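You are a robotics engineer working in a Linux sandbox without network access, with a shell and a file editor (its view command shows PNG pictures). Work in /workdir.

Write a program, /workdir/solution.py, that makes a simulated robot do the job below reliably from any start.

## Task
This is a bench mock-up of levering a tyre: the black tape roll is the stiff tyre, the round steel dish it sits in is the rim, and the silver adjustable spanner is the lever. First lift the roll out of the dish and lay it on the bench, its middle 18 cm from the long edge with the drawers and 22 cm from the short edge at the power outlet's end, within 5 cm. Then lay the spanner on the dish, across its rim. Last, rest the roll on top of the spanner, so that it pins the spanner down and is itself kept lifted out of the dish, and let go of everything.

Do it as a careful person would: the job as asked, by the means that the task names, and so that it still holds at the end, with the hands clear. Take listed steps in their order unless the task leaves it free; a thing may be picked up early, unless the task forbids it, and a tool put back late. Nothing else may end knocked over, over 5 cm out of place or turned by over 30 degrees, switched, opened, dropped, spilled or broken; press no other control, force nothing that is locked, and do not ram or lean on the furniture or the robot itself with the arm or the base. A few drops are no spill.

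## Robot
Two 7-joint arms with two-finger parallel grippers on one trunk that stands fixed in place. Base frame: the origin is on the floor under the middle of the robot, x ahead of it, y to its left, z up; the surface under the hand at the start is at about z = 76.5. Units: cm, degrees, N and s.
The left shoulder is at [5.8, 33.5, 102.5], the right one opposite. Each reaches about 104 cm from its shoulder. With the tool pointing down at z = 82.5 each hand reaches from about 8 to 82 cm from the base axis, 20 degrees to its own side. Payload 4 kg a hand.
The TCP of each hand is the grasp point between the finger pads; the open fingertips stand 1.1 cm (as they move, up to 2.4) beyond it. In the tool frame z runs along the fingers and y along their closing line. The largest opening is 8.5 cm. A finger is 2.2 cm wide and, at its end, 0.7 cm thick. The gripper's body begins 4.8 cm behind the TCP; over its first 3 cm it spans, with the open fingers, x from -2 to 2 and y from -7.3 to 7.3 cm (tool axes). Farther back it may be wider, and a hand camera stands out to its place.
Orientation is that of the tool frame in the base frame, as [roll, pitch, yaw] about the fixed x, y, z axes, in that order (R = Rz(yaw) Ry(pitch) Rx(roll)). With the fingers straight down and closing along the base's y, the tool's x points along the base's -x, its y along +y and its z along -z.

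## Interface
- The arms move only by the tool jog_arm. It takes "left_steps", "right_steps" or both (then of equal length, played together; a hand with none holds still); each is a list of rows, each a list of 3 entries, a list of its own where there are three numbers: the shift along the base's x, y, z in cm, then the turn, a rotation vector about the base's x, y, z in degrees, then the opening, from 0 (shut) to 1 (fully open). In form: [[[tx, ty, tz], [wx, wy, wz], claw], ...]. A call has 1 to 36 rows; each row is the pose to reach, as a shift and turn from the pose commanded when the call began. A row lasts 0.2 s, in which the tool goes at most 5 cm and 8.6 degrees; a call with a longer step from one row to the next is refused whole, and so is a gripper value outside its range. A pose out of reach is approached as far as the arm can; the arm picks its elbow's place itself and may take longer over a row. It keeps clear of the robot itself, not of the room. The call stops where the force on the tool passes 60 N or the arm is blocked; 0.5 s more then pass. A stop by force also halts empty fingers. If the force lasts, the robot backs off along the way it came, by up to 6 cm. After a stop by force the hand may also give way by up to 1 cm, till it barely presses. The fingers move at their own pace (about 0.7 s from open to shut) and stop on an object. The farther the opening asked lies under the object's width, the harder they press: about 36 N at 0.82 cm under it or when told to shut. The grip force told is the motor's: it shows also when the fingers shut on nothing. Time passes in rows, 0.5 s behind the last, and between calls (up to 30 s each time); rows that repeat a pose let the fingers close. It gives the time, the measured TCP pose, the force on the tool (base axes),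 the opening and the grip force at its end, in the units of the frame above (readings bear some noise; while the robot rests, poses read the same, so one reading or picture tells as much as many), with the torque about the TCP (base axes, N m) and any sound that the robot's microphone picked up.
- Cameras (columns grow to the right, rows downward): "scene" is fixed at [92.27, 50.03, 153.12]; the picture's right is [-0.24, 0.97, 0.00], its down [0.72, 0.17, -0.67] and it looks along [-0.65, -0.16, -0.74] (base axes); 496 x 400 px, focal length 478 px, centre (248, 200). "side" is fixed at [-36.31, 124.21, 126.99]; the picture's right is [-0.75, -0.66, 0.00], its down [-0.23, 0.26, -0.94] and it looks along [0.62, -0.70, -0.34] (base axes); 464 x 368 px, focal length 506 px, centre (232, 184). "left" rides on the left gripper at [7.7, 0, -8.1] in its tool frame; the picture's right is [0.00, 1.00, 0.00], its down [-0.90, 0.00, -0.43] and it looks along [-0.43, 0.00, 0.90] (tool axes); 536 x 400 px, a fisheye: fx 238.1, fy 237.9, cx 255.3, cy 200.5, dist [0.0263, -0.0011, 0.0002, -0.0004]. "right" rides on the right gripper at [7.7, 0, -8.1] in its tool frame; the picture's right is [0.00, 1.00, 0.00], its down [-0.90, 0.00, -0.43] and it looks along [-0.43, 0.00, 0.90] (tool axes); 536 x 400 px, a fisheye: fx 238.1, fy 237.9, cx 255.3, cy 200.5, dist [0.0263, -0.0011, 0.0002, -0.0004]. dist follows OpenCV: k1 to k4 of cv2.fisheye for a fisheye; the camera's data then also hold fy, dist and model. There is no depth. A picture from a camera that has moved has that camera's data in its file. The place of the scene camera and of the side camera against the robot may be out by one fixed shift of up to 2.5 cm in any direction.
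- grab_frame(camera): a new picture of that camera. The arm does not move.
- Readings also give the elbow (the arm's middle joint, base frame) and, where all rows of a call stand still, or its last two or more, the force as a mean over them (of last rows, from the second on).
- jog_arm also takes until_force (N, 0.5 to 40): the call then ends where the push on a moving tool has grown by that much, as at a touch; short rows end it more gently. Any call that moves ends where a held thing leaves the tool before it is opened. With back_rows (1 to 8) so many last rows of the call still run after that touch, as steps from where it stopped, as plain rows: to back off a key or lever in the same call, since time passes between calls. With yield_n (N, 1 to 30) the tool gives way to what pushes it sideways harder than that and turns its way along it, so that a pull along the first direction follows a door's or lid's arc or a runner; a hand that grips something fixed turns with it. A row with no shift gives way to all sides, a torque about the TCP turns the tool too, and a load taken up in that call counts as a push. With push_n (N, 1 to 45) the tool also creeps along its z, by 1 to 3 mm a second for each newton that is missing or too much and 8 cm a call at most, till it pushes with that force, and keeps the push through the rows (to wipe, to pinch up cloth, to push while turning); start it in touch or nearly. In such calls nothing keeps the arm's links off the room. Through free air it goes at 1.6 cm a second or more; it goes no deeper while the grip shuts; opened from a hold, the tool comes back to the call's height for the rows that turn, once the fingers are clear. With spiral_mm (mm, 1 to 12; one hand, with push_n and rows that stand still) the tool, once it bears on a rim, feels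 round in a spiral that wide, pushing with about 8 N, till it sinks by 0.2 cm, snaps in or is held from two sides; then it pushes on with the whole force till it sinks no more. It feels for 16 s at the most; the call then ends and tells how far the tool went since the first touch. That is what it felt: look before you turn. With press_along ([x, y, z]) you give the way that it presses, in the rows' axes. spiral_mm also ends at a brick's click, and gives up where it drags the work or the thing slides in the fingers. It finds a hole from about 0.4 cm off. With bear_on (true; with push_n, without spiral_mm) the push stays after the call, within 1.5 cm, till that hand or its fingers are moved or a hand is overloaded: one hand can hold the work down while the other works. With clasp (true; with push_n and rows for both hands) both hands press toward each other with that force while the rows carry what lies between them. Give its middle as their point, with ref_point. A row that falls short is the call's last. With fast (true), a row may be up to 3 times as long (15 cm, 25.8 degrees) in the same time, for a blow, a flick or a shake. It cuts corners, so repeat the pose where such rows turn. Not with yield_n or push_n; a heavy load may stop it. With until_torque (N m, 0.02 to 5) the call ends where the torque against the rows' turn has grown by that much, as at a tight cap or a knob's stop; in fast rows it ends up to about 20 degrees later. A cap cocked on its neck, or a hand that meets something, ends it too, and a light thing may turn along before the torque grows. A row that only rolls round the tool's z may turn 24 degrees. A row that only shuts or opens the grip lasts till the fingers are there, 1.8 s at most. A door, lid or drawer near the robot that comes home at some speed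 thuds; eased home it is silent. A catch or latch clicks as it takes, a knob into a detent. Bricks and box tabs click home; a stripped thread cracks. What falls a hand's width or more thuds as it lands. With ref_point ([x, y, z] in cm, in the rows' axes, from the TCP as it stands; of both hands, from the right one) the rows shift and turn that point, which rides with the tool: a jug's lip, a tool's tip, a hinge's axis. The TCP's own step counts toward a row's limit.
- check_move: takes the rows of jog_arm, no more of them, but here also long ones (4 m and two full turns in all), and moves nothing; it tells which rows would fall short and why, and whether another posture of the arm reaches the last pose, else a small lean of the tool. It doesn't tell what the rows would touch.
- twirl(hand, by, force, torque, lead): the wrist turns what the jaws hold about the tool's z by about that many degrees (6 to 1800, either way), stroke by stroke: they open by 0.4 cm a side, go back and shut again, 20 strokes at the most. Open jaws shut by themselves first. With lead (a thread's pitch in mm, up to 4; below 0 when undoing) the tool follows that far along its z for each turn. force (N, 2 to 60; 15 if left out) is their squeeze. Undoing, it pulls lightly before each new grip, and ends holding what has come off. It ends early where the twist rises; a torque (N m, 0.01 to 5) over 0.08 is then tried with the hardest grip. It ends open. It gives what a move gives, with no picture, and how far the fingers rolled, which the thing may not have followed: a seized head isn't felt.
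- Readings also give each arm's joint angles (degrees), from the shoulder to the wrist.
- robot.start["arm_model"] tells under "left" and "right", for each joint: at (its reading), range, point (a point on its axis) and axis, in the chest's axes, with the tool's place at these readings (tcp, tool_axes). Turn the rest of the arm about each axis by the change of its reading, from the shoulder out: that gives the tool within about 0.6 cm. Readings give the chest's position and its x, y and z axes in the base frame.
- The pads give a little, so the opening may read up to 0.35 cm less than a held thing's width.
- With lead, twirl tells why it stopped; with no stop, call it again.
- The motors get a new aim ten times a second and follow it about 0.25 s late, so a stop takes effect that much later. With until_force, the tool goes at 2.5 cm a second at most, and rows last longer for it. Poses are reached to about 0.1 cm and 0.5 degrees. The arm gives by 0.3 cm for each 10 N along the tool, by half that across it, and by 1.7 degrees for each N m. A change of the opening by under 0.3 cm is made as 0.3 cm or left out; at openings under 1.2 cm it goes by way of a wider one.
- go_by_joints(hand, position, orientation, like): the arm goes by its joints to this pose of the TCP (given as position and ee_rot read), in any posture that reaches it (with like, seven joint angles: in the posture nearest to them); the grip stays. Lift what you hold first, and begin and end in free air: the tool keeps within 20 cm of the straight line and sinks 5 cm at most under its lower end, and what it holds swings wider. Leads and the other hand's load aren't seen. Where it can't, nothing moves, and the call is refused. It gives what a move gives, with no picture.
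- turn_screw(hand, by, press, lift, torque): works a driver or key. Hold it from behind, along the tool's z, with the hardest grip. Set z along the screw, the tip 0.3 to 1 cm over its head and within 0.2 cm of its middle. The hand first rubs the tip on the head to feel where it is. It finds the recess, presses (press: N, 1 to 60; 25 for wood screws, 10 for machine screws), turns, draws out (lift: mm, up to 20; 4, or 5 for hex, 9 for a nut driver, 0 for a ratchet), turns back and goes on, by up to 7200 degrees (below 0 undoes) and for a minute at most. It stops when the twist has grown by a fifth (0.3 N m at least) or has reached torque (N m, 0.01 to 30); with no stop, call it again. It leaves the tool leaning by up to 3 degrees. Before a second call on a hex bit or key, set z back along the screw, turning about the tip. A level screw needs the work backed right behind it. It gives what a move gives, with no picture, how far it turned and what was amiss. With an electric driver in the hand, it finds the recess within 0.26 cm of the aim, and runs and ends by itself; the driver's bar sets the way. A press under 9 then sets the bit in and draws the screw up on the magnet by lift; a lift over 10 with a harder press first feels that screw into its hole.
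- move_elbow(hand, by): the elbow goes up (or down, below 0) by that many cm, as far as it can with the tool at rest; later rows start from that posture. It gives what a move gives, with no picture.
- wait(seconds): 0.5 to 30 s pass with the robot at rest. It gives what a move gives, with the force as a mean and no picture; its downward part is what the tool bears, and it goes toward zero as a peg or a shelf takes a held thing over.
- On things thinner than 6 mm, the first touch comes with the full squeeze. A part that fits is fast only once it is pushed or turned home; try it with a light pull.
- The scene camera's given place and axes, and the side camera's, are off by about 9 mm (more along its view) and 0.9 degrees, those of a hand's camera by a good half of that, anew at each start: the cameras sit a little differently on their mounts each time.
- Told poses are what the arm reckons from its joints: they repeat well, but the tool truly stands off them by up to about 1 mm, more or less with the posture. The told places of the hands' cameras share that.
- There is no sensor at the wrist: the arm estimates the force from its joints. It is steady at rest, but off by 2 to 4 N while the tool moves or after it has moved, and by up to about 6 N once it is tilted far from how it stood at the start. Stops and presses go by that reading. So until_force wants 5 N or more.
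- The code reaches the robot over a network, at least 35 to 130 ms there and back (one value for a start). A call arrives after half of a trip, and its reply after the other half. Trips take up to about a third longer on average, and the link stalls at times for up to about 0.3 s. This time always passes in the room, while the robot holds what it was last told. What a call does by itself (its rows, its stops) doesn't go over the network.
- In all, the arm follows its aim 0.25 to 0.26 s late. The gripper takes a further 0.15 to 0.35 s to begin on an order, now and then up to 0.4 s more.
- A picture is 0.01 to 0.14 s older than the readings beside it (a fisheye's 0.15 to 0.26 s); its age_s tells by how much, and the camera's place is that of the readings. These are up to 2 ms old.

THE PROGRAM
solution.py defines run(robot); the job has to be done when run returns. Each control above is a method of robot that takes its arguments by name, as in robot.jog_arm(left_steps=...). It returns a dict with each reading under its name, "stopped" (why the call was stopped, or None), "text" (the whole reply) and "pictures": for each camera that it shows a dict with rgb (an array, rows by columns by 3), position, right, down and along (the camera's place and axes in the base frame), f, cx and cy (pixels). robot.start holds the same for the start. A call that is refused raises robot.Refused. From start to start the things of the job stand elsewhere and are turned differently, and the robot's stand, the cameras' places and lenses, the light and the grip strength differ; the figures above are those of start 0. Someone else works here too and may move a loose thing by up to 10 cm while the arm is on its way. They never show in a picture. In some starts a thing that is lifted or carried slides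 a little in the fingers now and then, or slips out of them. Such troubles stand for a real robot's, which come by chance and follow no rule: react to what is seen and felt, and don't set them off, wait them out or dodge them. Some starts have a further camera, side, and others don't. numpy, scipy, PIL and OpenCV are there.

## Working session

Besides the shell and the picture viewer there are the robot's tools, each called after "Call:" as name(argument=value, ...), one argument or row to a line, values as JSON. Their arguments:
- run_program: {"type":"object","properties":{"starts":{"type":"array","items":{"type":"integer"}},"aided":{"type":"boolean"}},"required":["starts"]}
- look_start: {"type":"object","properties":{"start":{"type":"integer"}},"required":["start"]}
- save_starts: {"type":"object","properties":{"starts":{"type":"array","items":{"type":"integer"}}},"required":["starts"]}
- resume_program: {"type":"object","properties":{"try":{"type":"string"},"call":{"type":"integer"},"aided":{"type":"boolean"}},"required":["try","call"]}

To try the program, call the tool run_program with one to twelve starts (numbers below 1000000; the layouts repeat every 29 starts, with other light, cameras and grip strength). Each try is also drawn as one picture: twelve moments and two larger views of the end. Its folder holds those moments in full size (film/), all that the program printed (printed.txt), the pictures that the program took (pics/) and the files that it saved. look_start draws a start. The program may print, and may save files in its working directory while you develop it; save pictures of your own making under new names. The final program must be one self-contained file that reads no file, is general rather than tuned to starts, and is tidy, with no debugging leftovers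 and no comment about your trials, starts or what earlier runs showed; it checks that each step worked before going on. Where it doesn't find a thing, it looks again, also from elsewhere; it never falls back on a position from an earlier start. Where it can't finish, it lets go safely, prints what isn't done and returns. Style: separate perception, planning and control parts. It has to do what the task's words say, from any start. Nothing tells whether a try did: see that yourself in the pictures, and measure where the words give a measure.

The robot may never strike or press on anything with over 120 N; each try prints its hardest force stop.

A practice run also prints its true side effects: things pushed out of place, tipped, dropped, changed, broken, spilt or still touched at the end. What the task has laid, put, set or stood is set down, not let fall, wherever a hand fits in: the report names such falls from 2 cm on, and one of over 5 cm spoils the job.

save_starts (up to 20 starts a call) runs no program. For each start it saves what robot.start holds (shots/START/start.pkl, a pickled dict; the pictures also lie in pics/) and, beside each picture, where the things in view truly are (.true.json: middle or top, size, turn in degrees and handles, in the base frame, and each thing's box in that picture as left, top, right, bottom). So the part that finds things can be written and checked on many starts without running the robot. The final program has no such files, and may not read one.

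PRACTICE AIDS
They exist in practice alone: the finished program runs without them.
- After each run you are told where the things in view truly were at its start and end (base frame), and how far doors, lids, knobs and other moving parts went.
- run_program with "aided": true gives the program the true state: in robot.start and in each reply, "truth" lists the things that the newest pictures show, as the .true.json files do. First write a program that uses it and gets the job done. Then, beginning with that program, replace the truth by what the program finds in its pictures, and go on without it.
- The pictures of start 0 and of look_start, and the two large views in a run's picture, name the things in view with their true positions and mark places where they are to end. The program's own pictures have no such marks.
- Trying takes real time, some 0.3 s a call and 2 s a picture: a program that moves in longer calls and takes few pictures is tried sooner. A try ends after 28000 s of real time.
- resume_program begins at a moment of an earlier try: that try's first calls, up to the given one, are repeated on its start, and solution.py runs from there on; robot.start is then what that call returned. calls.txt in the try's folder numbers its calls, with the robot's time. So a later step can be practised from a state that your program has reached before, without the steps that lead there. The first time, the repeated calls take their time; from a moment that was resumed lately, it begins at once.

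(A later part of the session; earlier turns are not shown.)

```bash
cd /workdir && cat src/30_ctrl.py src/40_job.py
```

```text
# ======================================================================================
# Control
# ======================================================================================

class Linkage:
    """One arm's joints as the robot describes them."""

    def __init__(self, start, hand):
        model = start["arm_model"][hand]
        origin, chest = np.array(start["chest position"]), np.array(start["chest axes"])
        self.at, self.limits = np.array(model["at"]), np.array(model["range"]).T
        self.points = origin + np.array(model["point"]) @ chest
        self.joint_axes = np.array(model["axis"]) @ chest
        self.tcp = origin + np.array(model["tcp"]) @ chest
        self.tool = Rotation.from_euler("xyz", start[hand + "_ee_rot"], degrees=True).as_matrix()
        self.shoulder = self.points[1]

    def tool_at(self, joints):
        turns = turn_matrix(self.joint_axes * (joints - self.at)[:, None])
        at, axes = self.tcp, self.tool
        for turn, point in zip(turns[::-1], self.points[::-1]):
            at, axes = point + turn @ (at - point), turn @ axes
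        return at, axes

    def posture(self, pose):
        """Joint angles for a pose, with the elbow up."""
        outward = yaw_of(pose.at - WRIST_TO_TCP * pose.axes[:, 2] - self.shoulder)
        sense = self.joint_axes[0, 2]
        guess = np.array([sense * outward, 35.0, 0.0, 80.0, 0.0, 55.0, sense * wrap(pose.yaw - outward)])

        def misfit(joints):
            at, axes = self.tool_at(joints)
            return np.r_[at - pose.at, 30.0 * (axes - pose.axes).ravel(), 0.01 * joints[2], 0.004 * joints[4]]

        return least_squares(misfit, np.clip(guess, *(self.limits + [[1], [-1]])), bounds=self.limits).x


class Arm:
    """Moves one arm and works its gripper."""

    def __init__(self, robot, hand):
        self.robot, self.hand = robot, hand
        self.reading = robot.start
        self.linkage = Linkage(robot.start, hand)
        self.shoulder = self.linkage.shoulder
        self.claw = min(1.0, self.opening / FULL_OPENING)

    @property
    def pose(self):
        axes = Rotation.from_euler("xyz", self.reading[self.hand + "_ee_rot"], degrees=True).as_matrix()
        return Frame(np.array(self.reading[self.hand + "_position"], float), axes)

    @property
    def opening(self):
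        return self.reading[self.hand + "_gripper_width"]

    @property
    def holding(self):
        return self.claw == 0.0 and self.opening > 0.3

    def _jog(self, poses, **options):
        now = self.pose
        rows = [[(p.at - now.at).tolist(),
                 Rotation.from_matrix(p.axes @ now.axes.T).as_rotvec(degrees=True).tolist(), self.claw]
                for p in poses]
        try:
            self.reading = self.robot.jog_arm(**{self.hand + "_steps": rows}, **options)
        except self.robot.Refused as refusal:
            raise Setback(f"a move was refused ({refusal})") from refusal
        return self.reading["stopped"]

    def _line(self, goal, step):
        """Poses from here to the goal; the hand turns the way that keeps its last joint in range."""
        now, angles = self.pose, tool_angles(self.pose)
        if min(stretch(self.shoulder, pose.at, pose.axes) for pose in (now, goal)) > 70.0:
            step = min(step, 0.4)   # a nearly straight arm cannot follow faster
        change = wrap(tool_angles(goal) - angles)
        swing = wrap(yaw_of(goal.at - self.shoulder) - yaw_of(now.at - self.shoulder))
        last_joint = self.reading[self.hand + "_joint angles"][6] + swing - change[0]
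        change[0] += 360.0 * round(last_joint / 360.0)
        rows = max(np.linalg.norm(goal.at - now.at) / step, np.abs(change).sum() / min(7.0, 4.0 * step), 1.0)
        return [Frame(now.at + t * (goal.at - now.at), tool_axes(*(angles + t * change)))
                for t in np.linspace(0.0, 1.0, math.ceil(rows) + 1)[1:]]

    def last_pose_before(self, goal, forbidden):
        """How far the hand gets on its straight way to the goal without taking a forbidden pose."""
        return [self.pose, *itertools.takewhile(lambda pose: not forbidden(pose), self._line(goal, 0.5))][-1]

    def move(self, goal, step=2.5, touch=None):
        """Go straight to the goal, step cm a row. With touch (N), stop at a contact and tell whether there was one."""
        poses = self._line(goal, step)
        options = {"until_force": touch} if touch else {}
        count = 24 if step > 1.0 else 34
        for start in range(0, len(poses), count):
            part = poses[start:start + count]
            stopped = self._jog(part + part[-1:] * 2 * (start + count >= len(poses)), **options)
            if stopped and touch and "force" in stopped:
                return True
            if stopped:
                raise Setback(f"the arm {stopped.split(';')[0]}")
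        if np.linalg.norm(self.pose.at - goal.at) > 1.5:
            raise Setback("the arm fell short of its aim")
        return False

    def _swing(self, goal):
        """Go by the joints, into the elbow-up posture; along a straight line if the robot refuses that."""
        angles = Rotation.from_matrix(goal.axes).as_euler("xyz", degrees=True)
        try:
            self.reading = self.robot.go_by_joints(
                hand=self.hand, position=goal.at.tolist(), orientation=angles.tolist(),
                like=self.linkage.posture(goal).tolist())
        except self.robot.Refused:
            self.move(goal)
        if self.reading["stopped"]:
            raise Setback(f"the arm {self.reading['stopped'].split(';')[0]}")

    def rise_to(self, z):
        if self.pose.at[2] < z - 0.5:
            self.move(self.pose.raised(z - self.pose.at[2]), step=1.5)

    def travel(self, goal, touch=None):
        """Take the empty hand to the goal, over the top of whatever stands on the bench."""
        safe = BENCH_Z + 13.0
        above = goal.raised(max(safe - goal.at[2], 0.0))
        if level_gap(goal.at, self.pose.at) > 10.0 or abs(wrap(goal.yaw - self.pose.yaw)) > 20.0:
            self.rise_to(safe)
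            self._swing(above)
        elif level_gap(goal.at, self.pose.at) > 1.5 and min(goal.at[2], self.pose.at[2]) < safe - 0.5:
            self.rise_to(safe)
            self.move(above)
        return self.move(goal, touch=touch)

    def set_opening(self, width):
        if abs(width / FULL_OPENING - self.claw) > 0.01:
            self.claw = min(1.0, width / FULL_OPENING)
            self._jog([self.pose] * 3)


# ======================================================================================
# Looking around
# ======================================================================================

class Lookout:
    """Takes the hand camera to where things are, and keeps what was last seen of them."""

    def __init__(self, robot, arm, planner):
        self.robot, self.arm, self.planner = robot, arm, planner
        self.mount = np.zeros(6)
        self.known = {}

    def look(self):
        view = View(self.robot.grab_frame(camera=self.arm.hand)["pictures"][self.arm.hand])
        view.camera.remount(self.mount)
        return view.without(*[self.arm.pose.point(*hull.T) for hull in hand_hulls(self.arm.opening)])

    def look_at(self, target, distance, turn=0.0, slant=0.0):
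        self.arm.travel(self.planner.view(target, distance, turn, slant))
        self.arm.set_opening(FULL_OPENING)
        return self.look()

    def places_to_try(self, kind):
        """Where it was last seen; what the fixed cameras suggest; then all round."""
        if kind in self.known:
            yield self.known[kind].at
        landmark = self.known.get(kind) or self.known.get(DISH)
        middle = at_height(landmark.at if landmark else self.arm.shoulder + [50.0, -15.0, 0.0], BENCH_Z)
        for camera in ("scene", "side"):
            if camera in self.robot.start["pictures"]:
                view = View(self.robot.grab_frame(camera=camera)["pictures"][camera])
                for guess in search(view, kind.shapes[0], middle, 50.0, kind.yaws, apart=12.0):
                    if level_gap(guess.at, self.arm.shoulder) < 105.0:
                        yield guess.at
        for yaw in range(0, 360, 60):
            yield middle + 22.0 * heading(self.planner.outward(middle) + yaw)

    def locate(self, kind):
        """Finds a thing and measures it from right above; gives the thing and that view."""
        hidden = self.known[ROLL].hulls if kind is not ROLL and ROLL in self.known else []
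        for place in self.places_to_try(kind):
            for _ in range(3):
                try:
                    view = self.look_at(at_height(place, max(place[2], BENCH_Z + 2.0) + 1.0), 24.0).without(*hidden)
                except Unreachable:
                    break
                thing = find(view, kind, place, 16.0)
                unmoved = kind in self.known and level_gap(thing.at, self.known[kind].at) < 0.7
                if level_gap(thing.at, place) < 4.0 and thing.score > (0.6 if unmoved else 1.0) * kind.least_score:
                    self.known[kind] = thing
                    return thing, view
                if level_gap(thing.at, place) < 4.0 or thing.score < 0.8 * kind.least_score:
                    break
                place = thing.at
        raise Setback(f"the {kind.name} is not to be seen")

    def survey(self):
        """Measures the camera's mount on the roll in the dish, then finds the bench's corner."""
        spot = at_height(self.locate(ROLL)[0].at, BENCH_Z)
        roll = Thing.level(spot + DISH_FLOOR * UP, edges=ROLL_EDGES)
        views = [self.look_at(roll.point(z=ROLL_HEIGHT), *way) for way in ((20, 60), (20, -60), (20, 0, -20), (31,))]
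        mount, roll = mount_offset(views, roll)
        if roll.score < 0.35:
            raise Setback("the views of the roll do not agree")
        self.mount = mount
        self.known = {ROLL: roll, DISH: Thing.level(at_height(roll.at, BENCH_Z), edges=DISH_EDGES)}
        frame, views = bench_frame(views, spot), views[-1:]
        for along, back in ((18.0, -8.0), (34.0, -8.0), (44.0, -4.0), (28.0, -16.0)):
            views.append(self.look_at(frame.point(along, back), 42.0))
            corner = bench_corner(views, frame)
            if len(views) > 2 and corner.score > 0.35:
                return corner
        raise Setback("the bench's corner is not to be seen")


# ======================================================================================
# The job
# ======================================================================================

@dataclass
class Load:
    """A thing in the fingers, as it was measured with the hand at a given pose."""
    kind: Kind
    thing: Thing
    hand: Frame
    taken_from: Frame   # the hand's pose over the place where it lay

    def at(self, hand):
        return self.thing.carried(self.hand, hand)

    def foot(self, hand):
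        """The frame of the thing that is to come onto its seat."""
        return self.at(hand).nudged([SPANNER_SEAT if self.kind is SPANNER else 0.0, 0, 0, 0, 0, 0])


class Job:
    """Looks, does the first step that is still open, and looks again."""

    ROUNDS = 20
    HOVER = 1.3     # clearance of a carried thing, and its height at the last look before it is set down
    STEPS = ("lay the roll on the bench", "lay the spanner across the dish", "rest the roll on the spanner")

    def __init__(self, robot):
        self.arm, self.spare_arm = Arm(robot, "left"), Arm(robot, "right")
        self.planner = Planner(self.arm.shoulder)
        self.lookout = Lookout(robot, self.arm, self.planner)
        self.corner = None          # of the bench
        self.steps_done = 0
        self.set_by_hand = set()    # things that were set down, and have not been lifted or lost since
        self.first_lay = {}         # where each thing lay when it was first lifted
        self.shove = np.zeros(3)    # how far this work has shifted the dish
        self.jostled = False        # whether it may have done so since the last look at the dish
        self.load = None

    @property
    def known(self):
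        return self.lookout.known

    def run(self):
        for _ in range(self.ROUNDS):
            try:
                if self.advance():
                    break
            except Setback as setback:
                print(f"Setback: {setback}.")
                self.let_go()
        with contextlib.suppress(Setback):
            self.arm.rise_to(BENCH_Z + 24.0)
        open_steps = self.STEPS[self.steps_done:]
        print("Not done: " + "; ".join(open_steps) + "." if open_steps else "Done.")

    def advance(self):
        """Checks the steps in their order and does the first that does not hold; tells whether all hold."""
        if self.corner is None:
            self.spare_arm.travel(Frame(self.spare_arm.shoulder + [34.0, -18.5, 5.5], tool_axes(-29.0, 0.0)))
            self.corner = self.lookout.survey()
        self.steps_done = min(self.steps_done, 1)
        roll, rest = self.lookout.locate(ROLL)[0], rest_seat(self.corner)
        if not self.steps_done and not (ROLL in self.set_by_hand and lies_at(roll, rest)):
            self.locate_dish()
            self.transfer(ROLL, rest)
            return False
        self.steps_done = 1
        spanner, _ = self.lookout.locate(SPANNER)
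        if not (SPANNER in self.set_by_hand and lies_across(spanner, self.known[DISH])):
            dish = self.locate_dish()
            if in_the_way(roll, dish, spanner):
                self.transfer(ROLL, rest)
            elif np.linalg.norm(self.shove) < 4.0:
                self.transfer(SPANNER, rim_seat(dish), DISH)
            elif blocks_dish(spanner, dish, -self.shove):
                self.transfer(SPANNER, self.first_lay.get(SPANNER, spanner), along_seat=True)
            else:
                self.tow_dish(-self.shove)
            return False
        self.steps_done = 2
        if not (ROLL in self.set_by_hand and rests_on(roll, spanner)):
            self.transfer(ROLL, stack_seat(spanner), SPANNER, along_seat=True)
            return False
        self.steps_done = 3
        return True

    def locate_dish(self):
        before, dish = self.known[DISH], self.lookout.locate(DISH)[0]
        if self.jostled:
            self.shove, self.jostled = self.shove + dish.at - before.at, False
        return dish

    def tow_dish(self, shift):
        path = self.planner.tow(self.known[DISH], shift)
        self.arm.travel(path[0].raised(6.0))
        self.arm.set_opening(0.0)
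        self.jostled = True
        for pose in path:
            if self.arm.move(pose, step=0.4, touch=12.0):
                raise Setback("the dish does not slide")
        self.known[DISH], self.shove = self.known[DISH].shifted(shift), self.shove + shift
        self.release(0.0)

    def transfer(self, kind, seat, support=None, along_seat=False):
        """Picks a thing up and sets it on a seat, which the support, if there is one, provides.

        The hand comes to the seat pointing away from the shoulder, or else along the seat's own axis.
        """
        yaw = self.planner.outward(seat.at)
        if along_seat:
            yaw += wrap(2.0 * (seat.yaw - yaw)) / 2.0
        thing = self.pick(kind, seat)
        self.set_by_hand.discard(kind)
        self.first_lay.setdefault(kind, thing)
        height = max(other.highest for key, other in self.known.items() if key is not kind) + self.HOVER
        lifted = self.arm.pose.raised(max(height - thing.lowest, 2.0))
        self.load = Load(kind, thing, self.arm.pose, lifted)
        self.carry_to(lifted, step=0.8)
        if support:     # a load that has sagged on the way would shove the dish: look again just before it
            over = self.level_over(seat, yaw, height)
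            self.carry_to(self.arm.last_pose_before(over, self.load_nears_dish), step=1.5)
        over = self.level_over(seat, yaw, height)
        self.carry_to(over, step=1.5)
        self.carry_to(over.raised(seat.at[2] + self.HOVER - height), step=1.0)
        view = self.measure_load().without(*self.load.thing.hulls)
        if support and not is_still_there(view, support, self.known[support]):
            raise Setback(f"the {support.name} is no longer where it was")
        self.lower(self.planner.set_down(self.arm.pose, self.load.foot(self.arm.pose), seat, self.arm.pose.yaw))
        self.release(max(self.arm.opening, HANDLE_WIDTH) + 1.8)
        self.set_by_hand.add(kind)

    def pick(self, kind, seat):
        """Shuts the fingers on a thing in a grip that can carry it, and gives the thing."""
        for _ in range(8):
            thing, from_above = self.lookout.locate(kind)
            grip = self.plan_grip(kind, seat)
            self.arm.set_opening(grip.opening)
            if self.arm.travel(grip.path[0], touch=12.0):
                raise Setback(f"the hand met something above the {kind.name}")
            close = self.lookout.look()
            if not is_still_there(close, kind, thing):
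                continue
            self.known[kind] = seen = fit([from_above, close], thing, kind.play(thing))
            self.shut_on(kind, [pose.carried(thing, seen) for pose in grip.path[1:]])
            if not self.arm.holding:
                self.planner.shunned.append(grip.path[-1])
            elif not grip.sound:
                self.improve_lie()
            elif is_still_there(self.lookout.look(), kind, seen):
                return seen
            self.release(grip.opening)
        raise Setback(f"the {kind.name} does not come to lie so that it can be taken")

    def plan_grip(self, kind, seat):
        dish, roll, spanner = (self.known.get(key) for key in (DISH, ROLL, SPANNER))
        if kind is ROLL:
            return self.planner.roll_grip(roll, dish, spanner, seat.at)
        try:
            return self.planner.spanner_grip(spanner, dish, roll, seat.at)
        except Unreachable:
            if on_bench(spanner) and room_around(spanner.outline, [dish]) < 2.5:
                nearest = min(spanner.outline, key=lambda point: level_gap(point, dish.at))
                self.tow_dish(3.0 * heading(yaw_of(dish.at - nearest)))     # makes room for the next try
            raise

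    def shut_on(self, kind, path):
        for pose in path:
            step = min(0.5, np.linalg.norm(pose.at - self.arm.pose.at) / 4.0)
            if self.arm.move(pose, max(step, 0.1), touch=10.0) and np.linalg.norm(self.arm.pose.at - path[-1].at) > 0.4:
                self.planner.shunned.append(path[-1])
                raise Setback(f"the fingers met something on their way to the {kind.name}")
        self.arm.set_opening(0.0)

    def improve_lie(self):
        """Drags the pinched spanner, with its weight just off the bench, to where it can be taken properly."""
        hand, spanner = self.arm.pose, find(self.lookout.look(), SPANNER, self.known[SPANNER].at, 10.0)
        if spanner.score > 0.7 * SPANNER.least_score:
            pose = self.planner.better_lie(hand, spanner, self.known[DISH], self.known[ROLL], self.corner)
            for goal, step in ((hand.raised(0.5), 0.15), (pose.raised(0.5), 0.5), (pose, 0.15)):
                self.arm.move(goal, step, touch=12.0)
            self.known[SPANNER] = spanner.carried(hand, self.arm.pose)

    def carry_to(self, pose, step):
        if np.linalg.norm(pose.at - self.arm.pose.at) > 0.3:
            self.arm.move(pose, step)
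        if not self.arm.holding:
            raise Setback("the fingers lost what they held")

    def measure_load(self):
        """Finds out how the thing now sits in the fingers; gives the view."""
        view, hand = self.lookout.look(), self.arm.pose
        seen = find_held(view, self.load.kind, self.load.at(hand), hand)
        in_doubt = seen.score < 0.7 * self.load.kind.least_score
        self.jostled |= in_doubt or seen.lowest < self.load.at(hand).lowest - 0.8 * self.HOVER
        if in_doubt:
            self.arm.rise_to(hand.at[2] + 4.0)
            raise Setback(f"the {self.load.kind.name} does not sit in the fingers as it should")
        self.load = replace(self.load, thing=seen, hand=hand)
        return view

    def level_over(self, seat, yaw, height):
        """Measures the load and lifts what sags of it to this height; gives the pose that holds it over the seat."""
        self.measure_load()
        self.carry_to(self.arm.pose.raised(max(height - self.load.thing.lowest, 0.0)), step=0.8)
        down = self.planner.set_down(self.arm.pose, self.load.foot(self.arm.pose), seat, yaw)
        return down.raised(height - seat.at[2])

    def load_nears_dish(self, hand):
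        return room_around(self.load.at(hand).outline, [self.known[DISH]]) < 0.7

    def lower(self, down):
        """Lowers the load till it is felt to stand, which has to be at about the expected pose."""
        self.carry_to(down.raised(0.9), step=0.4)
        for force in (5.0, 7.0):
            if not self.arm.move(down.raised(-1.3), step=0.12, touch=force):
                raise Setback(f"the {self.load.kind.name} met nothing to rest on")
            early = self.arm.pose.at[2] - down.at[2]
            if early < 0.4:
                break
        if early > 0.8:
            raise Setback(f"the {self.load.kind.name} met something above its place")

    def release(self, opening):
        """Opens shut fingers this far and lifts the hand off."""
        if self.load:
            self.known[self.load.kind], self.load = self.load.at(self.arm.pose), None
        if self.arm.claw == 0.0:
            self.arm.set_opening(opening)
        self.arm.rise_to(min(self.arm.pose.at[2] + 5.0, BENCH_Z + 13.0))

    def let_go(self):
        """After a setback: puts a held thing back, or else down where it is, and frees the hand."""
        if self.load and self.arm.holding:
            with contextlib.suppress(Setback):
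                back = self.load.taken_from
                self.arm.rise_to(back.at[2])
                self.carry_to(back.raised(max(self.arm.pose.at[2] - back.at[2], 0.0)), step=1.5)
        if self.load and self.arm.holding:
            with contextlib.suppress(Setback):
                drop = self.load.at(self.arm.pose).lowest - BENCH_Z
                self.arm.move(self.arm.pose.raised(-drop - 0.8), step=0.2, touch=6.0)
        self.jostled |= self.load is not None and not self.arm.holding
        with contextlib.suppress(Setback):
            self.release(self.arm.opening + 1.2 if self.arm.holding else 0.0)


def run(robot):
    Job(robot).run()
```

```bash
cd /workdir && cat src/10_see.py
```

```text
# ======================================================================================
# Perception: pictures
# ======================================================================================

class Camera:
    """Projects points of the base frame into a picture."""

    def __init__(self, picture):
        left, _, right = np.linalg.svd(np.array([picture["right"], picture["down"], picture["along"]]).T)
        self.told = self.place = Frame(np.array(picture["position"], float), left @ right)
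        self.focal = np.array([picture["f"], picture.get("fy", picture["f"])])
        self.centre = np.array([picture["cx"], picture["cy"]])
        self.fisheye = picture.get("dist")

    def remount(self, offset):
        """Allow for a camera that sits off its told place by this shift and turn."""
        self.place = self.told.nudged(offset)

    def project(self, points):
        local = self.place.local(points)
        flat, depth = local[..., :2], local[..., 2:]
        if self.fisheye is None:
            return flat / np.maximum(depth, 1e-3) * self.focal + self.centre
        radius = np.linalg.norm(flat, axis=-1, keepdims=True) + 1e-9
        angle = np.arctan2(radius, depth)
        bent = angle * np.polyval(np.r_[self.fisheye[::-1], 1.0], np.minimum(angle, 1.6) ** 2)
        return flat * bent / radius * self.focal + self.centre


def sample(image, pixels):
    flat = pixels.reshape(pixels.shape[0], -1, 2).astype(np.float32)
    values = cv2.remap(image, flat[..., 0], flat[..., 1], cv2.INTER_LINEAR, borderMode=cv2.BORDER_CONSTANT)
    return values.reshape(pixels.shape[:-1] + image.shape[2:])


def slopes(image):
    """Brightness gradient per pixel, as complex numbers."""
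    return (cv2.Scharr(image, cv2.CV_32F, 1, 0) + 1j * cv2.Scharr(image, cv2.CV_32F, 0, 1)) / 32.0


def lines(slope, faint):
    """Size (0 to 1): how clear an edge is. Angle: twice that of its normal, so that its sign drops out."""
    return slope ** 2 / (np.abs(slope) ** 2 + faint ** 2)


class View:
    """A grey picture, its camera, and the part of it that is clear to see."""

    def __init__(self, picture):
        self.camera = Camera(picture)
        self.grey = cv2.GaussianBlur(np.asarray(picture["rgb"], np.float32).mean(-1), (0, 0), 0.7)
        height, width = self.grey.shape
        self.clear = np.zeros((height, width), np.float32)
        self.clear[3:-3, 3:-3] = 1.0
        if self.camera.fisheye is not None:
            rows, columns = np.mgrid[:height, :width]
            self.clear[np.hypot(columns - width / 2, rows - height / 2) > width / 2 - 10] = 0.0
        slope = slopes(self.grey)
        self.slope = np.dstack([slope.real, slope.imag])
        self.faint = 1.5 * np.median(np.abs(slope)[self.clear > 0]) + 0.01

    def without(self, *hulls):
        """The same view with these convex sets of points blanked out."""
        view = copy.copy(self)
        view.clear = self.clear.copy()
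        for hull in hulls:
            cv2.fillConvexPoly(view.clear, cv2.convexHull(self.camera.project(hull).astype(np.int32)), 0.0)
        return view

    def shows(self, points):
        return sample(self.clear, self.camera.project(points)) > 0.99

    def from_above(self, points, steepest=90.0):
        """The brightness gradient on a level grid of points, in units of its median, and where it is in sight."""
        pixels, eye = self.camera.project(points), self.camera.place.at
        clear = sample(self.clear, pixels) > 0.99
        clear &= np.degrees(np.arctan2(level_gap(points, eye), eye[2] - points[..., 2])) < steepest
        clear = cv2.erode(clear.astype(np.uint8), np.ones((5, 5))) > 0
        slope = slopes(cv2.GaussianBlur(sample(self.grey, pixels), (0, 0), 0.6)) * clear
        return slope / (np.median(np.abs(slope)[clear]) + 1e-3 if clear.any() else 1.0), clear


# ======================================================================================
# Perception: the things' shapes, as edges
# ======================================================================================

@dataclass(frozen=True)
class Edges:
    """Points on a thing's edges in its own frame, with the level direction out of the material at each.

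    A lower edge shows only while its wall faces the camera. A shaded wall is darker than the top face.
    """
    points: np.ndarray
    outward: np.ndarray
    lower: np.ndarray
    shaded: np.ndarray

    @classmethod
    def along(cls, corners, height, spacing, lower=False, shaded=False):
        """Edges along a level path that has the material on its left."""
        corners = np.column_stack([corners, np.full(len(corners), height)])
        run = np.r_[0.0, np.cumsum(level_gap(corners[1:], corners[:-1]))]
        marks = np.linspace(0.0, run[-1], round(run[-1] / spacing) + 1)
        path = np.column_stack([np.interp(marks, run, column) for column in corners.T])
        outward = np.cross(np.diff(path, axis=0), UP)
        outward /= np.linalg.norm(outward, axis=1, keepdims=True)
        return cls((path[1:] + path[:-1]) / 2, outward, np.full(len(outward), lower), np.full(len(outward), shaded))

    def __add__(self, other):
        return Edges(*[np.concatenate(pair) for pair in zip(vars(self).values(), vars(other).values())])

    def only(self, chosen):
        return Edges(*[column[chosen] for column in vars(self).values()])

    def mirrored(self):
        return replace(self, points=self.points * [1.0, -1.0, 1.0], outward=self.outward * [1.0, -1.0, 1.0])

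    def seen_from(self, eye):
        """The edges that show from a point of the thing's frame; shaded then marks only walls in sight."""
        faces = np.sum(self.outward * (eye - self.points), axis=1) > 0.0
        return replace(self, shaded=self.shaded & faces).only(faces | ~self.lower)


def circle(radius, hole=False, centre=(0.0, 0.0)):
    return centre + radius * heading(np.linspace(0.0, -360.0 if hole else 360.0, 181))[:, :2]


ROLL_EDGES = (Edges.along(circle(ROLL_OUTER), ROLL_HEIGHT, 0.35, shaded=True)
              + Edges.along(circle(ROLL_INNER, hole=True), ROLL_HEIGHT, 0.24, shaded=True)
              + Edges.along(circle(ROLL_OUTER), 0.0, 0.7, lower=True)
              + Edges.along(circle(ROLL_INNER, hole=True), 0.0, 0.7, lower=True))
DISH_EDGES = (Edges.along(circle(DISH_RADIUS), DISH_HEIGHT - 0.3, 0.35)
              + Edges.along(circle(DISH_RADIUS - 0.6, hole=True), DISH_HEIGHT - 0.3, 0.35))
SPANNER_EDGES = (
    Edges.along([(3.8, 1.15), (1.2, 0.85), (-4.0, 0.85), (-9.4, 0.95), (-10.1, 0.7), (-10.3, 0.0), (-10.1, -0.7),
                 (-9.4, -0.95), (-4.0, -0.85), (1.2, -0.85), (4.4, -1.2)], 0.6, 0.45)
    + Edges.along([(6.45, -1.7), (6.1, -2.4), (4.9, -1.85), (4.45, -1.2), (3.9, -0.3), (3.6, 0.4), (4.05, 1.85),
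                   (4.4, 2.3), (6.9, 2.7), (9.35, 2.05), (10.0, 1.25), (10.5, 0.55), (10.5, -0.25), (7.75, 0.75),
                   (7.35, -0.35), (10.05, -1.35), (9.8, -1.75), (8.05, -2.85), (7.2, -2.9), (6.75, -2.65),
                   (6.95, -1.75)], 1.1, 0.25)
    + Edges.along([(5.75, 1.3), (7.2, 0.8), (6.55, -1.1), (5.05, -0.6), (5.75, 1.3)], 1.25, 0.2)
    + Edges.along(circle(0.57, hole=True, centre=(-9.27, 0.0)), 0.8, 0.2))
CORNER_EDGES = Edges.along([(-55.0, 0.0), (0.0, 0.0), (0.0, 45.0)], 0.0, 0.6)


@dataclass(frozen=True)
class Thing(Frame):
    """A shape at a place (the middle of its underside), and how well the pictures bear that out."""
    edges: Edges = None
    score: float = 0.0

    @property
    def outline(self):
        return self.point(*self.edges.points.T)

    @property
    def radius(self):
        return level_gap(self.edges.points, 0.0).max()

    @property
    def lowest(self):
        return self.point(*self.edges.points.T[:2])[:, 2].min()

    @property
    def highest(self):
        return self.outline[:, 2].max() + 0.25

    @property
    def hulls(self):
        """Sets of points whose convex hulls together cover the thing."""
        bearing = yaw_of(self.edges.points)
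        sectors = [np.abs(wrap(bearing - middle)) < 22.0 for middle in range(0, 360, 30)]
        return [self.outline[sector] for sector in sectors if sector.any()]


@dataclass(frozen=True, eq=False)
class Kind:
    """What is looked for. A play says how far a guess may be off: shifts, then turns, in the thing's axes."""
    name: str
    shapes: tuple           # one for each side that it can lie on
    yaws: tuple
    floors: tuple           # heights over the bench on which it can lie level
    level_play: tuple
    free_play: tuple        # when it leans on something
    held_play: tuple
    least_score: float

    def play(self, thing):
        return self.level_play if thing.lean < 0.01 else self.free_play


DISH = Kind("dish", (DISH_EDGES,), yaws=(0.0,), floors=(0.0,), least_score=0.42,
            level_play=(1, 1, 0, 0, 0, 0), free_play=None, held_play=None)
ROLL = Kind("roll", (ROLL_EDGES,), yaws=(0.0,), floors=(0.0, DISH_FLOOR), least_score=0.5,
            level_play=(1, 1, 0, 0, 0, 0), free_play=(1, 1, 1.5, 15, 15, 0), held_play=(1, 1, 1.5, 15, 15, 0))
SPANNER = Kind("spanner", (SPANNER_EDGES, SPANNER_EDGES.mirrored()), yaws=tuple(range(0, 360, 4)),
               floors=(0.0, DISH_HEIGHT), least_score=0.47,
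               level_play=(1, 1, 0, 0, 0, 5), free_play=(1, 1, 1.5, 0.7, 10, 5), held_play=(1, 1, 0, 0, 10, 5))


# ======================================================================================
# Perception: finding shapes in pictures
# ======================================================================================

class Trace:
    """The edges of a thing as one view should show them."""

    def __init__(self, view, thing):
        edges = thing.edges.seen_from(thing.local(view.camera.place.at))
        shown = view.shows(thing.point(*edges.points.T))
        self.view, self.edges, self.share = view, edges.only(shown), shown.mean()
        self.pixels = self.project(thing)
        run = view.camera.project(thing.point(*(self.edges.points + 0.05 * np.cross(UP, self.edges.outward)).T))
        self.run = (run - self.pixels) / (np.linalg.norm(run - self.pixels, axis=1, keepdims=True) + 1e-9)
        self.across = self.run[:, ::-1] * [-1.0, 1.0]
        self.zoom = max(1.0, 20.0 / np.linalg.norm(thing.at - view.camera.place.at))

    def project(self, frame):
        return self.view.camera.project(frame.point(*self.edges.points.T))

    def matches(self, reach):
        """Pixels of the best brightness step within reach across each edge point, and how sure each is."""
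        reach *= self.zoom
        offsets = 0.25 * np.arange(-round(4 * reach) - 1, round(4 * reach) + 2)
        pixels = self.pixels[:, None] + offsets[:, None] * self.across[:, None]
        slope = sum(sample(self.view.slope, pixels + k * self.run[:, None]) for k in (-1.5, 0.0, 1.5)) / 3.0
        step, stray = np.sum(slope * self.across[:, None], -1), np.sum(slope * self.run[:, None], -1)
        step = np.where(self.edges.shaded[:, None], np.maximum(-step, 0.0), np.abs(step))
        peak = (step[:, 1:-1] > step[:, :-2]) & (step[:, 1:-1] >= step[:, 2:])
        step, stray, offsets = step[:, 1:-1], stray[:, 1:-1], offsets[1:-1]
        sure = peak * step ** 2 / (step ** 2 + 4.0 * stray ** 2 + self.view.faint ** 2)
        best = np.argmax(sure * step ** 0.3 * np.exp(-(offsets / reach) ** 2), axis=1)
        return self.pixels + offsets[best, None] * self.across, sure[np.arange(len(best)), best]


def traces_of(views, thing):
    return [Trace(view, thing) for view in views if view.shows(thing.outline[~thing.edges.lower]).mean() > 0.12]


def scored(views, thing):
    """The thing with, as its score, the share of its edges that the pictures show right where they should be."""
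    traces = traces_of(views, thing)
    if not traces:
        return replace(thing, score=0.0)
    share = np.concatenate([trace.matches(1.0)[1] for trace in traces]).mean()
    return replace(thing, score=share * min(1.0, 3.0 * max(trace.share for trace in traces)))


def best_of(things):
    return max(things, key=lambda thing: thing.score)


def fit(views, guess, play, reaches=(5.0, 3.0, 2.0, 1.5)):
    """Moves a thing, within its play, till its edges lie on those of the pictures."""
    basis = np.diag(play)[np.flatnonzero(play)]
    values = np.zeros(len(basis))
    for reach in reaches:
        traces = traces_of(views, guess.nudged(values @ basis))
        found = [trace.matches(reach) for trace in traces]

        def misfit(trial):
            thing, parts = guess.nudged(trial @ basis), [trial]
            for trace, (pixels, sure) in zip(traces, found):
                off = np.sum((trace.project(thing) - pixels) * trace.across, axis=1) / (0.3 * reach * trace.zoom)
                parts.append(sure * np.sign(off) * np.sqrt(np.log1p(off ** 2)))
            return np.concatenate(parts)

        values = least_squares(misfit, values, max_nfev=8).x
    return scored(views, guess.nudged(values @ basis))


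def search(view, edges, middle, half_width, yaws=(0.0,), count=2, apart=1.0, cell=0.25):
    """The likeliest places of a level shape, at the middle's height and within half_width of it."""
    height = float(np.median(edges.points[:, 2]))
    margin = round(np.linalg.norm(edges.points[:, :2], axis=1).max() * 1.3 / cell)
    size = cv2.getOptimalDFTSize(2 * (round(half_width / cell) + margin))
    marks = (np.arange(size) - size // 2) * cell
    slope, _ = view.from_above(Frame.level(middle).point(marks, marks[:, None], height))
    spectrum = scipy.fft.fft2(lines(slope, 2.5).astype(np.complex64))
    best, best_yaw = np.full((size, size), -1.0), np.zeros((size, size))
    eye = view.camera.place.at - middle
    for yaw in yaws:
        turned = Frame.level(np.zeros(3), yaw)
        seen = edges.seen_from(turned.local(eye))
        points, outward = turned.point(*seen.points.T), turned.point(*seen.outward.T)
        points += (eye - points) * ((height - points[:, 2:]) / (eye[2] - points[:, 2:]))
        columns, rows = np.rint(points[:, :2] / cell).astype(int).T % size
        template = np.zeros((size, size), np.complex64)
        np.add.at(template, (rows, columns), (outward[:, 0] + 1j * outward[:, 1]) ** 2 / len(points))
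        score = scipy.fft.ifft2(spectrum * np.conj(scipy.fft.fft2(template))).real
        best_yaw[score > best] = yaw
        best = np.maximum(best, score)
    best[np.maximum(np.abs(marks), np.abs(marks[:, None])) > half_width] = -1.0
    found = []
    for _ in range(count):
        row, column = np.unravel_index(np.argmax(best), best.shape)
        found.append(Thing.level(middle + [marks[column], marks[row], 0.0], best_yaw[row, column],
                                 edges=edges, score=best[row, column]))
        best[np.hypot(marks - marks[column], marks[:, None] - marks[row]) < apart] = -1.0
    return found


def find(view, kind, near, half_width):
    """The best reading of where a thing is in a view: level on one of its floors, or else leaning."""
    def guesses(floors):
        return [guess for floor in floors for edges in kind.shapes
                for guess in search(view, edges, at_height(near, BENCH_Z + floor), half_width, kind.yaws)]

    level = guesses(kind.floors)
    lying = best_of(fit([view], guess, kind.level_play) for guess in level)
    if kind.free_play is None:
        return lying
    starts = sorted(level + guesses((2.7, 5.3)), key=lambda guess: -guess.score)[:4]
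    leaning = best_of(fit([view], guess.nudged([0, 0, 0, *turn, 0]), kind.free_play, (8.0, 5.0, 3.0, 2.0, 1.5))
                      for guess in starts for turn in leans(kind.free_play))
    if leaning.lean < 2.5 and np.linalg.norm(leaning.at - lying.at) < 0.9:
        return replace(lying, score=max(lying.score, leaning.score))
    return leaning if leaning.score > lying.score + 0.08 and leaning.lowest > BENCH_Z - 1.0 else lying


def leans(play):
    """Turns about a thing's x and y axes from which to start fitting it."""
    x, y = play[3:5]
    return [(0.0, 0.0), (0.0, y), (0.0, -y)] + [(x, 0.0), (-x, 0.0)] * (x > 5.0)


def is_still_there(view, kind, thing):
    """Whether the view shows the thing at its place, and not clearly better at another."""
    here, anywhere = fit([view], thing, kind.play(thing)), find(view, kind, thing.at, 10.0)
    seen = anywhere if anywhere.score > here.score + 0.1 else here
    turned = len(kind.yaws) > 1 and abs(wrap(seen.yaw - thing.yaw)) > 10.0
    return seen.score > 0.7 * kind.least_score and level_gap(seen.at, thing.at) < 1.2 and not turned


def find_held(view, kind, expected, hand):
    """Where a thing is in the fingers, in which it may have slid or swung from where it is expected."""
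    pinch = Frame.level(hand.point(z=1.5), hand.yaw)
    slips = [(0.9, 0, 0), (-0.9, 0, 0), (0, 0.6, 0), (0, -0.6, 0)] + [(0, 0, swing) for swing in range(-36, 37, 9)]
    return best_of(fit([view], expected.carried(pinch, pinch.nudged([x, y, 0, 0, swing, 0])), kind.held_play,
                       (7.0, 4.0, 2.5, 1.5)) for x, y, swing in slips)


def mount_offset(views, roll):
    """How the hand camera sits off its told place, from several views of the level roll.

    Gives the offset, and the roll with a score that says how well the views then agree.
    """
    offset = np.zeros(6)
    for half_width in (4.0, 0.5):
        seen = [best_of(fit([view], guess.raised(rise), (1, 1, 2, 0, 0, 0))
                        for guess in search(view, ROLL_EDGES, roll.at, half_width) for rise in (-0.8, 0.0, 0.8))
                for view in views]
        sights = [view.camera.place.local(thing.point(z=ROLL_HEIGHT)) for view, thing in zip(views, seen)]

        def misfit(values):
            top = at_height(values[6:], roll.at[2] + ROLL_HEIGHT)
            off = [(view.camera.told.nudged(values[:6]).local(top) - sight)
                   / [0.03, 0.03, 0.1 * max(1.0, sight[2] / 20.0) ** 6] for view, sight in zip(views, sights)]
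            return np.r_[np.ravel(off), values[:6] / 0.5]

        solved = least_squares(misfit, np.r_[offset, roll.at[:2]]).x
        offset, roll = solved[:6], replace(roll, at=at_height(solved[6:], roll.at[2]))
        for view in views:
            view.camera.remount(offset)
    return offset, replace(roll, score=min(scored([view], roll).score for view in views))


def grain_map(views, points):
    """Fine, faint lines on a grid of points in the bench's plane, summed over the views; and their count."""
    grain, seen = 0.0, 0.0
    for view in views:
        slope, clear = view.from_above(points, steepest=50.0)
        bold = cv2.dilate((np.abs(slope) > 5.0).astype(np.uint8), np.ones((9, 9))) > 0
        fine = slope - cv2.blur(slope.real, (9, 9)) - 1j * cv2.blur(slope.imag, (9, 9))
        grain, seen = grain + lines(fine, 1.0) * (clear & ~bold), seen + clear
    return grain, seen


def bench_frame(views, spot):
    """A frame at a spot on the bench: x along the grain, as the long edges run, y away from the robot's side."""
    marks = np.arange(-25.0, 25.0, 0.2)
    points = Frame.level(spot).point(marks, marks[:, None])
    normal = np.degrees(np.angle(grain_map(views, points)[0][level_gap(points, spot) > 11.0].sum())) / 2
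    return Frame.level(spot, normal + (-90.0 if heading(normal) @ spot > 0 else 90.0))


def bench_corner(views, frame):
    """The near right corner of the bench: where the grain ends, made exact on the two edges."""
    along, back = np.arange(-10.0, 110.0, 0.2), np.arange(10.0, -60.0, -0.2)
    points = frame.point(along, back[:, None])
    grain, seen = grain_map(views, points)
    beside = (np.abs(along - 18.0) < 7.0) & (np.abs(back[:, None]) < 7.0)
    wood = -grain.real + 0.45 * seen * grain.real[beside].sum() / max(seen[beside].sum(), 1.0)
    row, column = np.unravel_index(np.argmax(wood.cumsum(0).cumsum(1)), wood.shape)
    guess = Thing(points[row, column], frame.axes, CORNER_EDGES)
    corner = best_of(fit(views, guess.nudged([1.3, y, 0, 0, 0, 0]), (1, 1, 0, 0, 0, 1), (6.0, 4.0, 3.0, 2.0))
                     for y in (-1.2, -0.3, 0.6))
    end = CORNER_EDGES.points[:, 1] > 0.0
    return replace(corner, score=min(scored(views, replace(corner, edges=CORNER_EDGES.only(side))).score
                                     for side in (end, ~end)))
```

```bash
cd /workdir && cat dev/q4.py dev/ed.py dev/tracer.py dev/tr.sh dev/stat.py dev/hook.py; ls runs | tail -5
```

```text
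from t import *
import collections
from multiprocessing import Pool
def sim(pl,sp,dish,roll,corner,verbose=False):
    out=[]
    for k in range(5):
        try: g=pl.spanner_grip(sp,dish,roll,rim_seat(dish).at)
        except Setback:
            if room_around(sp.outline,[dish])>2.5: out.append('NONE'); break
            sh=3*heading(yaw_of(dish.at-min(sp.outline,key=lambda p:level_gap(p,dish.at)))); p=pl.tow(dish,sh); dish=dish.shifted(sh); out.append('tow t%.0f'%tool_angles(p[0])[1]); continue
        h=g.path[-1]; sk=wrap(2*(h.yaw-sp.yaw))/2; al=sp.local(h.point(z=2))[0]
        if g.sound: out.append('ok t%.0f'%tool_angles(h)[1]); break
        p=Frame.level(h.point(z=2)); s2=sp.carried(p,Frame.level(p.at,sk))
        q=pl.better_lie(h,s2,dish,roll,corner); s3=s2.carried(h,q)
        out.append('[a%.1f sk%.0f t%.0f -> %.1f %.0f]'%(al,sk,tool_angles(h)[1],level_gap(s3.at,s2.at),wrap(s3.yaw-s2.yaw))); sp=s3
    return out
def job(i):
    rng=np.random.default_rng(i); lines=[]; st=collections.Counter()
    s,T=shot(i); pl=Planner(Linkage(s,'left').shoulder); dish,sp=tr(T,D),tr(T,S)
    bf=Frame.level(T[B]['top'],T[B]['yaw']); corner=Frame(bf.point(70,-13),bf.axes); roll=Thing.level(rest_seat(corner).at,edges=ROLL_EDGES)
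    t=time.time(); lines.append('%d %s %.1fs'%(i,sim(pl,sp,dish,roll,corner),time.time()-t))
    for k in range(10):
        q=sp.nudged([*(heading(rng.uniform(0,360))*rng.uniform(5,10)),0,0,rng.uniform(-15,15)])
        if room_around(q.outline,[dish])<0.5 or corner.local(q.at)[1]<2: continue
        r=sim(pl,q,dish,roll,corner); st['moved',len(r),r[-1][:2]]+=1
        if len(r)>2 or r[-1][:2]!='ok': lines.append('   moved %s %.0f %s'%(q.at,q.yaw,r))
    for k in range(8):
        b=yaw_of(sp.at-dish.at)+rng.normal(0,30); y=b+90+rng.normal(0,20)+180*rng.integers(2)
        q=Thing.level(dish.at+14*heading(b),y,edges=SPANNER_EDGES); gap=rng.uniform(-1.2,1.5)
        while room_around(q.outline,[dish])>gap: q=q.shifted(-0.1*heading(b))
        r=sim(pl,q,dish,roll,corner); st['near',len(r),r[-1][:2]]+=1
        if len(r)>2 or r[-1][:2]!='ok': lines.append('   near b%.0f y%.0f out%.0f g%.1f %s'%(b,wrap(y),pl.outward(q.at),gap,r))
    return lines,st
if __name__=='__main__':
    tot=collections.Counter()
    for l,s in Pool(2).map(job,range(29)): print('\n'.join(l)); tot+=s
    print(sorted(tot.items()))
def sub(f, a, b):
    s = open(f).read(); assert s.count(a) == 1, (f, a, s.count(a)); open(f, 'w').write(s.replace(a, b))
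def between(f, a, b, new):
    s = open(f).read(); i = s.index(a); j = s.index(b, i); open(f, 'w').write(s[:i] + new + s[j:])
H, P, L, C, J = ['/workdir/src/%s.py' % n for n in ('00_head', '10_see', '20_plan', '30_ctrl', '40_job')]
T = '/workdir/dev/tracer.py'


# ---- development tracing (not part of the final program) ----
import pickle, time, traceback
_f = open('trace.txt', 'w'); _L = []; _W = {}
np.set_printoptions(precision=2, suppress=True, linewidth=200)
def _fmt(x):
    if isinstance(x, Thing): return '<%s y%.1f l%.1f s%.2f%s>' % (x.at, x.yaw, x.lean, x.score, ' M' if x.edges is SPANNER.shapes[1] else '')
    if isinstance(x, Frame): return '<%s %s>' % (x.at, tool_angles(x).round(0))
    if isinstance(x, Kind): return x.name
    if isinstance(x, Grip): return 'grip %s o%.1f %s' % (_fmt(x.path[-1]), x.opening, x.sound)
    if isinstance(x, (float, np.floating)): return '%.2f' % x
    if isinstance(x, (tuple, list)): return ' '.join(_fmt(y) for y in x if not isinstance(y, View))
    if isinstance(x, View): return ''
    return str(x)
def log(*a): _f.write(_fmt(a) + '\n'); _f.flush()
_N = {'roll': 'gaffer tape roll', 'spanner': 'adjustable spanner', 'dish': 'steel parts dish'}
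def _true(name):
    t = _W.get(_N[name]); return 'TRUE %s y%s t%s' % (t['centre'], t['yaw'], t['tilt']) if t else ''
def _wrap_method(cls, name, show):
    f = getattr(cls, name)
    def g(self, *a, **k):
        r = f(self, *a, **k); show(self, a, k, r); return r
    setattr(cls, name, g)
_wrap_method(Lookout, 'locate', lambda s, a, k, r: log('t%.0f' % s.arm.reading['time_s'], 'locate', a[0], r[0], _true(a[0].name), 'pic', len(_L) - 1))
_wrap_method(Lookout, 'survey', lambda s, a, k, r: log('survey', s.mount, s.known[ROLL], 'corner', r, 'rest', rest_seat(r).at))
_wrap_method(Job, 'plan_grip', lambda s, a, k, r: log(r, 'local', s.known[a[0]].local(r.path[-1].at), 'skew', wrap(2 * (r.path[-1].yaw - s.known[a[0]].yaw)) / 2))
_wrap_method(Job, 'shut_on', lambda s, a, k, r: log('shut', s.arm.opening, s.arm.reading['left_grasp_force'], s.arm.pose.at - a[1][-1].at))
_wrap_method(Job, 'lower', lambda s, a, k, r: log('lower', a[0], s.arm.pose.at - a[0].at, s.arm.reading['left_force'], 'w', s.arm.opening))
_wrap_method(Job, 'measure_load', lambda s, a, k, r: log('held', s.load.at(s.arm.pose), 'w', s.arm.opening, _true(s.load.kind.name), 'pic', len(_L) - 1))
_wrap_method(Arm, '_jog', lambda s, a, k, r: r and log('STOP', r, s.pose, s.opening))
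_ist = is_still_there
def is_still_there(view, kind, thing):
    r = _ist(view, kind, thing); log('still', kind, r, fit([view], thing, kind.play(thing)), find(view, kind, thing.at, 10.0), _true(kind.name), 'pic', len(_L) - 1); return r
_wrap_method(Job, 'improve_lie', lambda s, a, k, r: log('drag', s.known[SPANNER], s.arm.pose, s.arm.opening))
_wrap_method(Planner, 'better_lie', lambda s, a, k, r: log('lie', a[0], a[1], _true('spanner'), '->', r))
_wrap_method(Job, 'tow_dish', lambda s, a, k, r: log('tow', a[0], s.arm.pose))
_wrap_method(Job, 'locate_dish', lambda s, a, k, r: log('shove', s.shove))
_wrap_method(Job, 'let_go', lambda s, a, k, r: log('LET GO'))
_run = run
def run(robot):
    job = Job(robot); grab = robot.grab_frame
    class Proxy:
        start, Refused = robot.start, robot.Refused
        def grab_frame(self, camera):
            r = grab(camera=camera)
            for t in r.get('truth') or []: _W[t['name']] = t
            _L.append(dict(tag=camera, pic=r['pictures'][camera], truth=dict(_W), opening=job.arm.opening, pose=(job.arm.pose.at, job.arm.pose.axes), mount=job.lookout.mount))
            return r
    job.lookout.robot = Proxy()
    try:
        globals().get('_hook', lambda j: None)(job); job.run()
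    except Exception: log(traceback.format_exc()); print('CRASH')
    log('end t', job.arm.reading['time_s'], job.steps_done)
    pickle.dump(_L, open('log.pkl', 'wb'))
#!/bin/bash
# compact trace: tr.sh run [pattern]
for d in /workdir/runs/$1*; do echo "== $d"; sed -e 's/stopped in row \([0-9]*\) (left hand): the force on the tool changed by as much as was asked; the commanded pose now lies on the row.s line, as far along as the tool got/touch row \1/' -e 's/  */ /g' $d/trace.txt | grep -E "${2:-.}" | cut -c1-230; done
import re,glob,sys,numpy as np
np.set_printoptions(precision=2,suppress=True,linewidth=200)
S={}
for d in sorted(glob.glob('/workdir/runs/%s*'%sys.argv[1])):
    for l in open(d+'/trace.txt'):
        m=re.search(r'<\[([^\]]*)\] y(\S+) l(\S+) s([\d.]+)',l); t=re.search(r'TRUE \[([^\]]*)\] y(\S+) t(\S+)',l)
        if not m or not t: continue
        w=l.split(); key=' '.join(w[1:3]) if w[0][0]=='t' else ('held '+('spanner' if float(re.search(r' w (\S+)',l)[1])>2.02 else 'roll')) if w[0]=='held' else ' '.join(w[:3])
        e=np.array(m[1].split(),float)-np.array(t[1].split(','),float); e[2]+={'roll':1.2,'spanner':.8,'dish':2.1}[key.split()[1]]
        S.setdefault(key,[]).append([*e,float(m[3])-float(t[3]),float(m[4])])
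for k,v in sorted(S.items()):
    v=np.array(v); print('%-22s'%k,len(v),'min',v.min(0),'max',v.max(0))

def _hook(job):
    """Forced troubles. (nth transfer, nth carry in it, cm left): drop. ('arc', start, degrees, radius): shove the dish."""
    count = {'transfer': 0, 'carry': 0, 'done': False}
    plan = PLANS.get(tuple(np.round(job.arm.reading['left_position'], 0)), [])
    transfer, carry_to = job.transfer, job.carry_to
    def t(*a, **k):
        count['transfer'] += 1; count['carry'] = 0
        for p in plan:
            if p[0] == 'arc' and count['transfer'] == 2:
                dish = job.known[DISH]; path = job.planner.tow(dish, (p[3] - 5.2) * heading(p[1]))
                job.arm.travel(path[0].raised(6.0)); job.arm.set_opening(0.0)
                job.arm.move(path[0], 0.5); job.arm.move(path[1], 0.5)
                if p[2]: job.arm._jog([path[1].shifted(p[3] * (heading(p[1] + x) - heading(p[1]))) for x in np.linspace(0, p[2], 30)])
                job.arm.move(job.arm.pose.shifted(-1.5 * heading(p[1] + p[2])), 0.5)
                job.jostled = True; log('FORCED SHOVE', p); raise Setback('forced shove')
        return transfer(*a, **k)
    def c(pose, step):
        count['carry'] += 1
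        for p in plan:
            if (count['transfer'], count['carry']) == p[:2]:
                line = job.arm._line(pose, 0.3); left = np.array([np.linalg.norm(q.at - pose.at) for q in line])
                job.arm.move(line[np.argmin(np.abs(left - p[2]))], step)
                job.arm.set_opening(job.arm.opening + 0.5); job.arm.claw = 0.0
                job.arm._jog([job.arm.pose] * 4); log('FORCED DROP', p, job.arm.pose, job.arm.opening)
        return carry_to(pose, step)
    job.transfer, job.carry_to = t, c
024_start8
025_start8
026_start8
027_start8
028_start8
```

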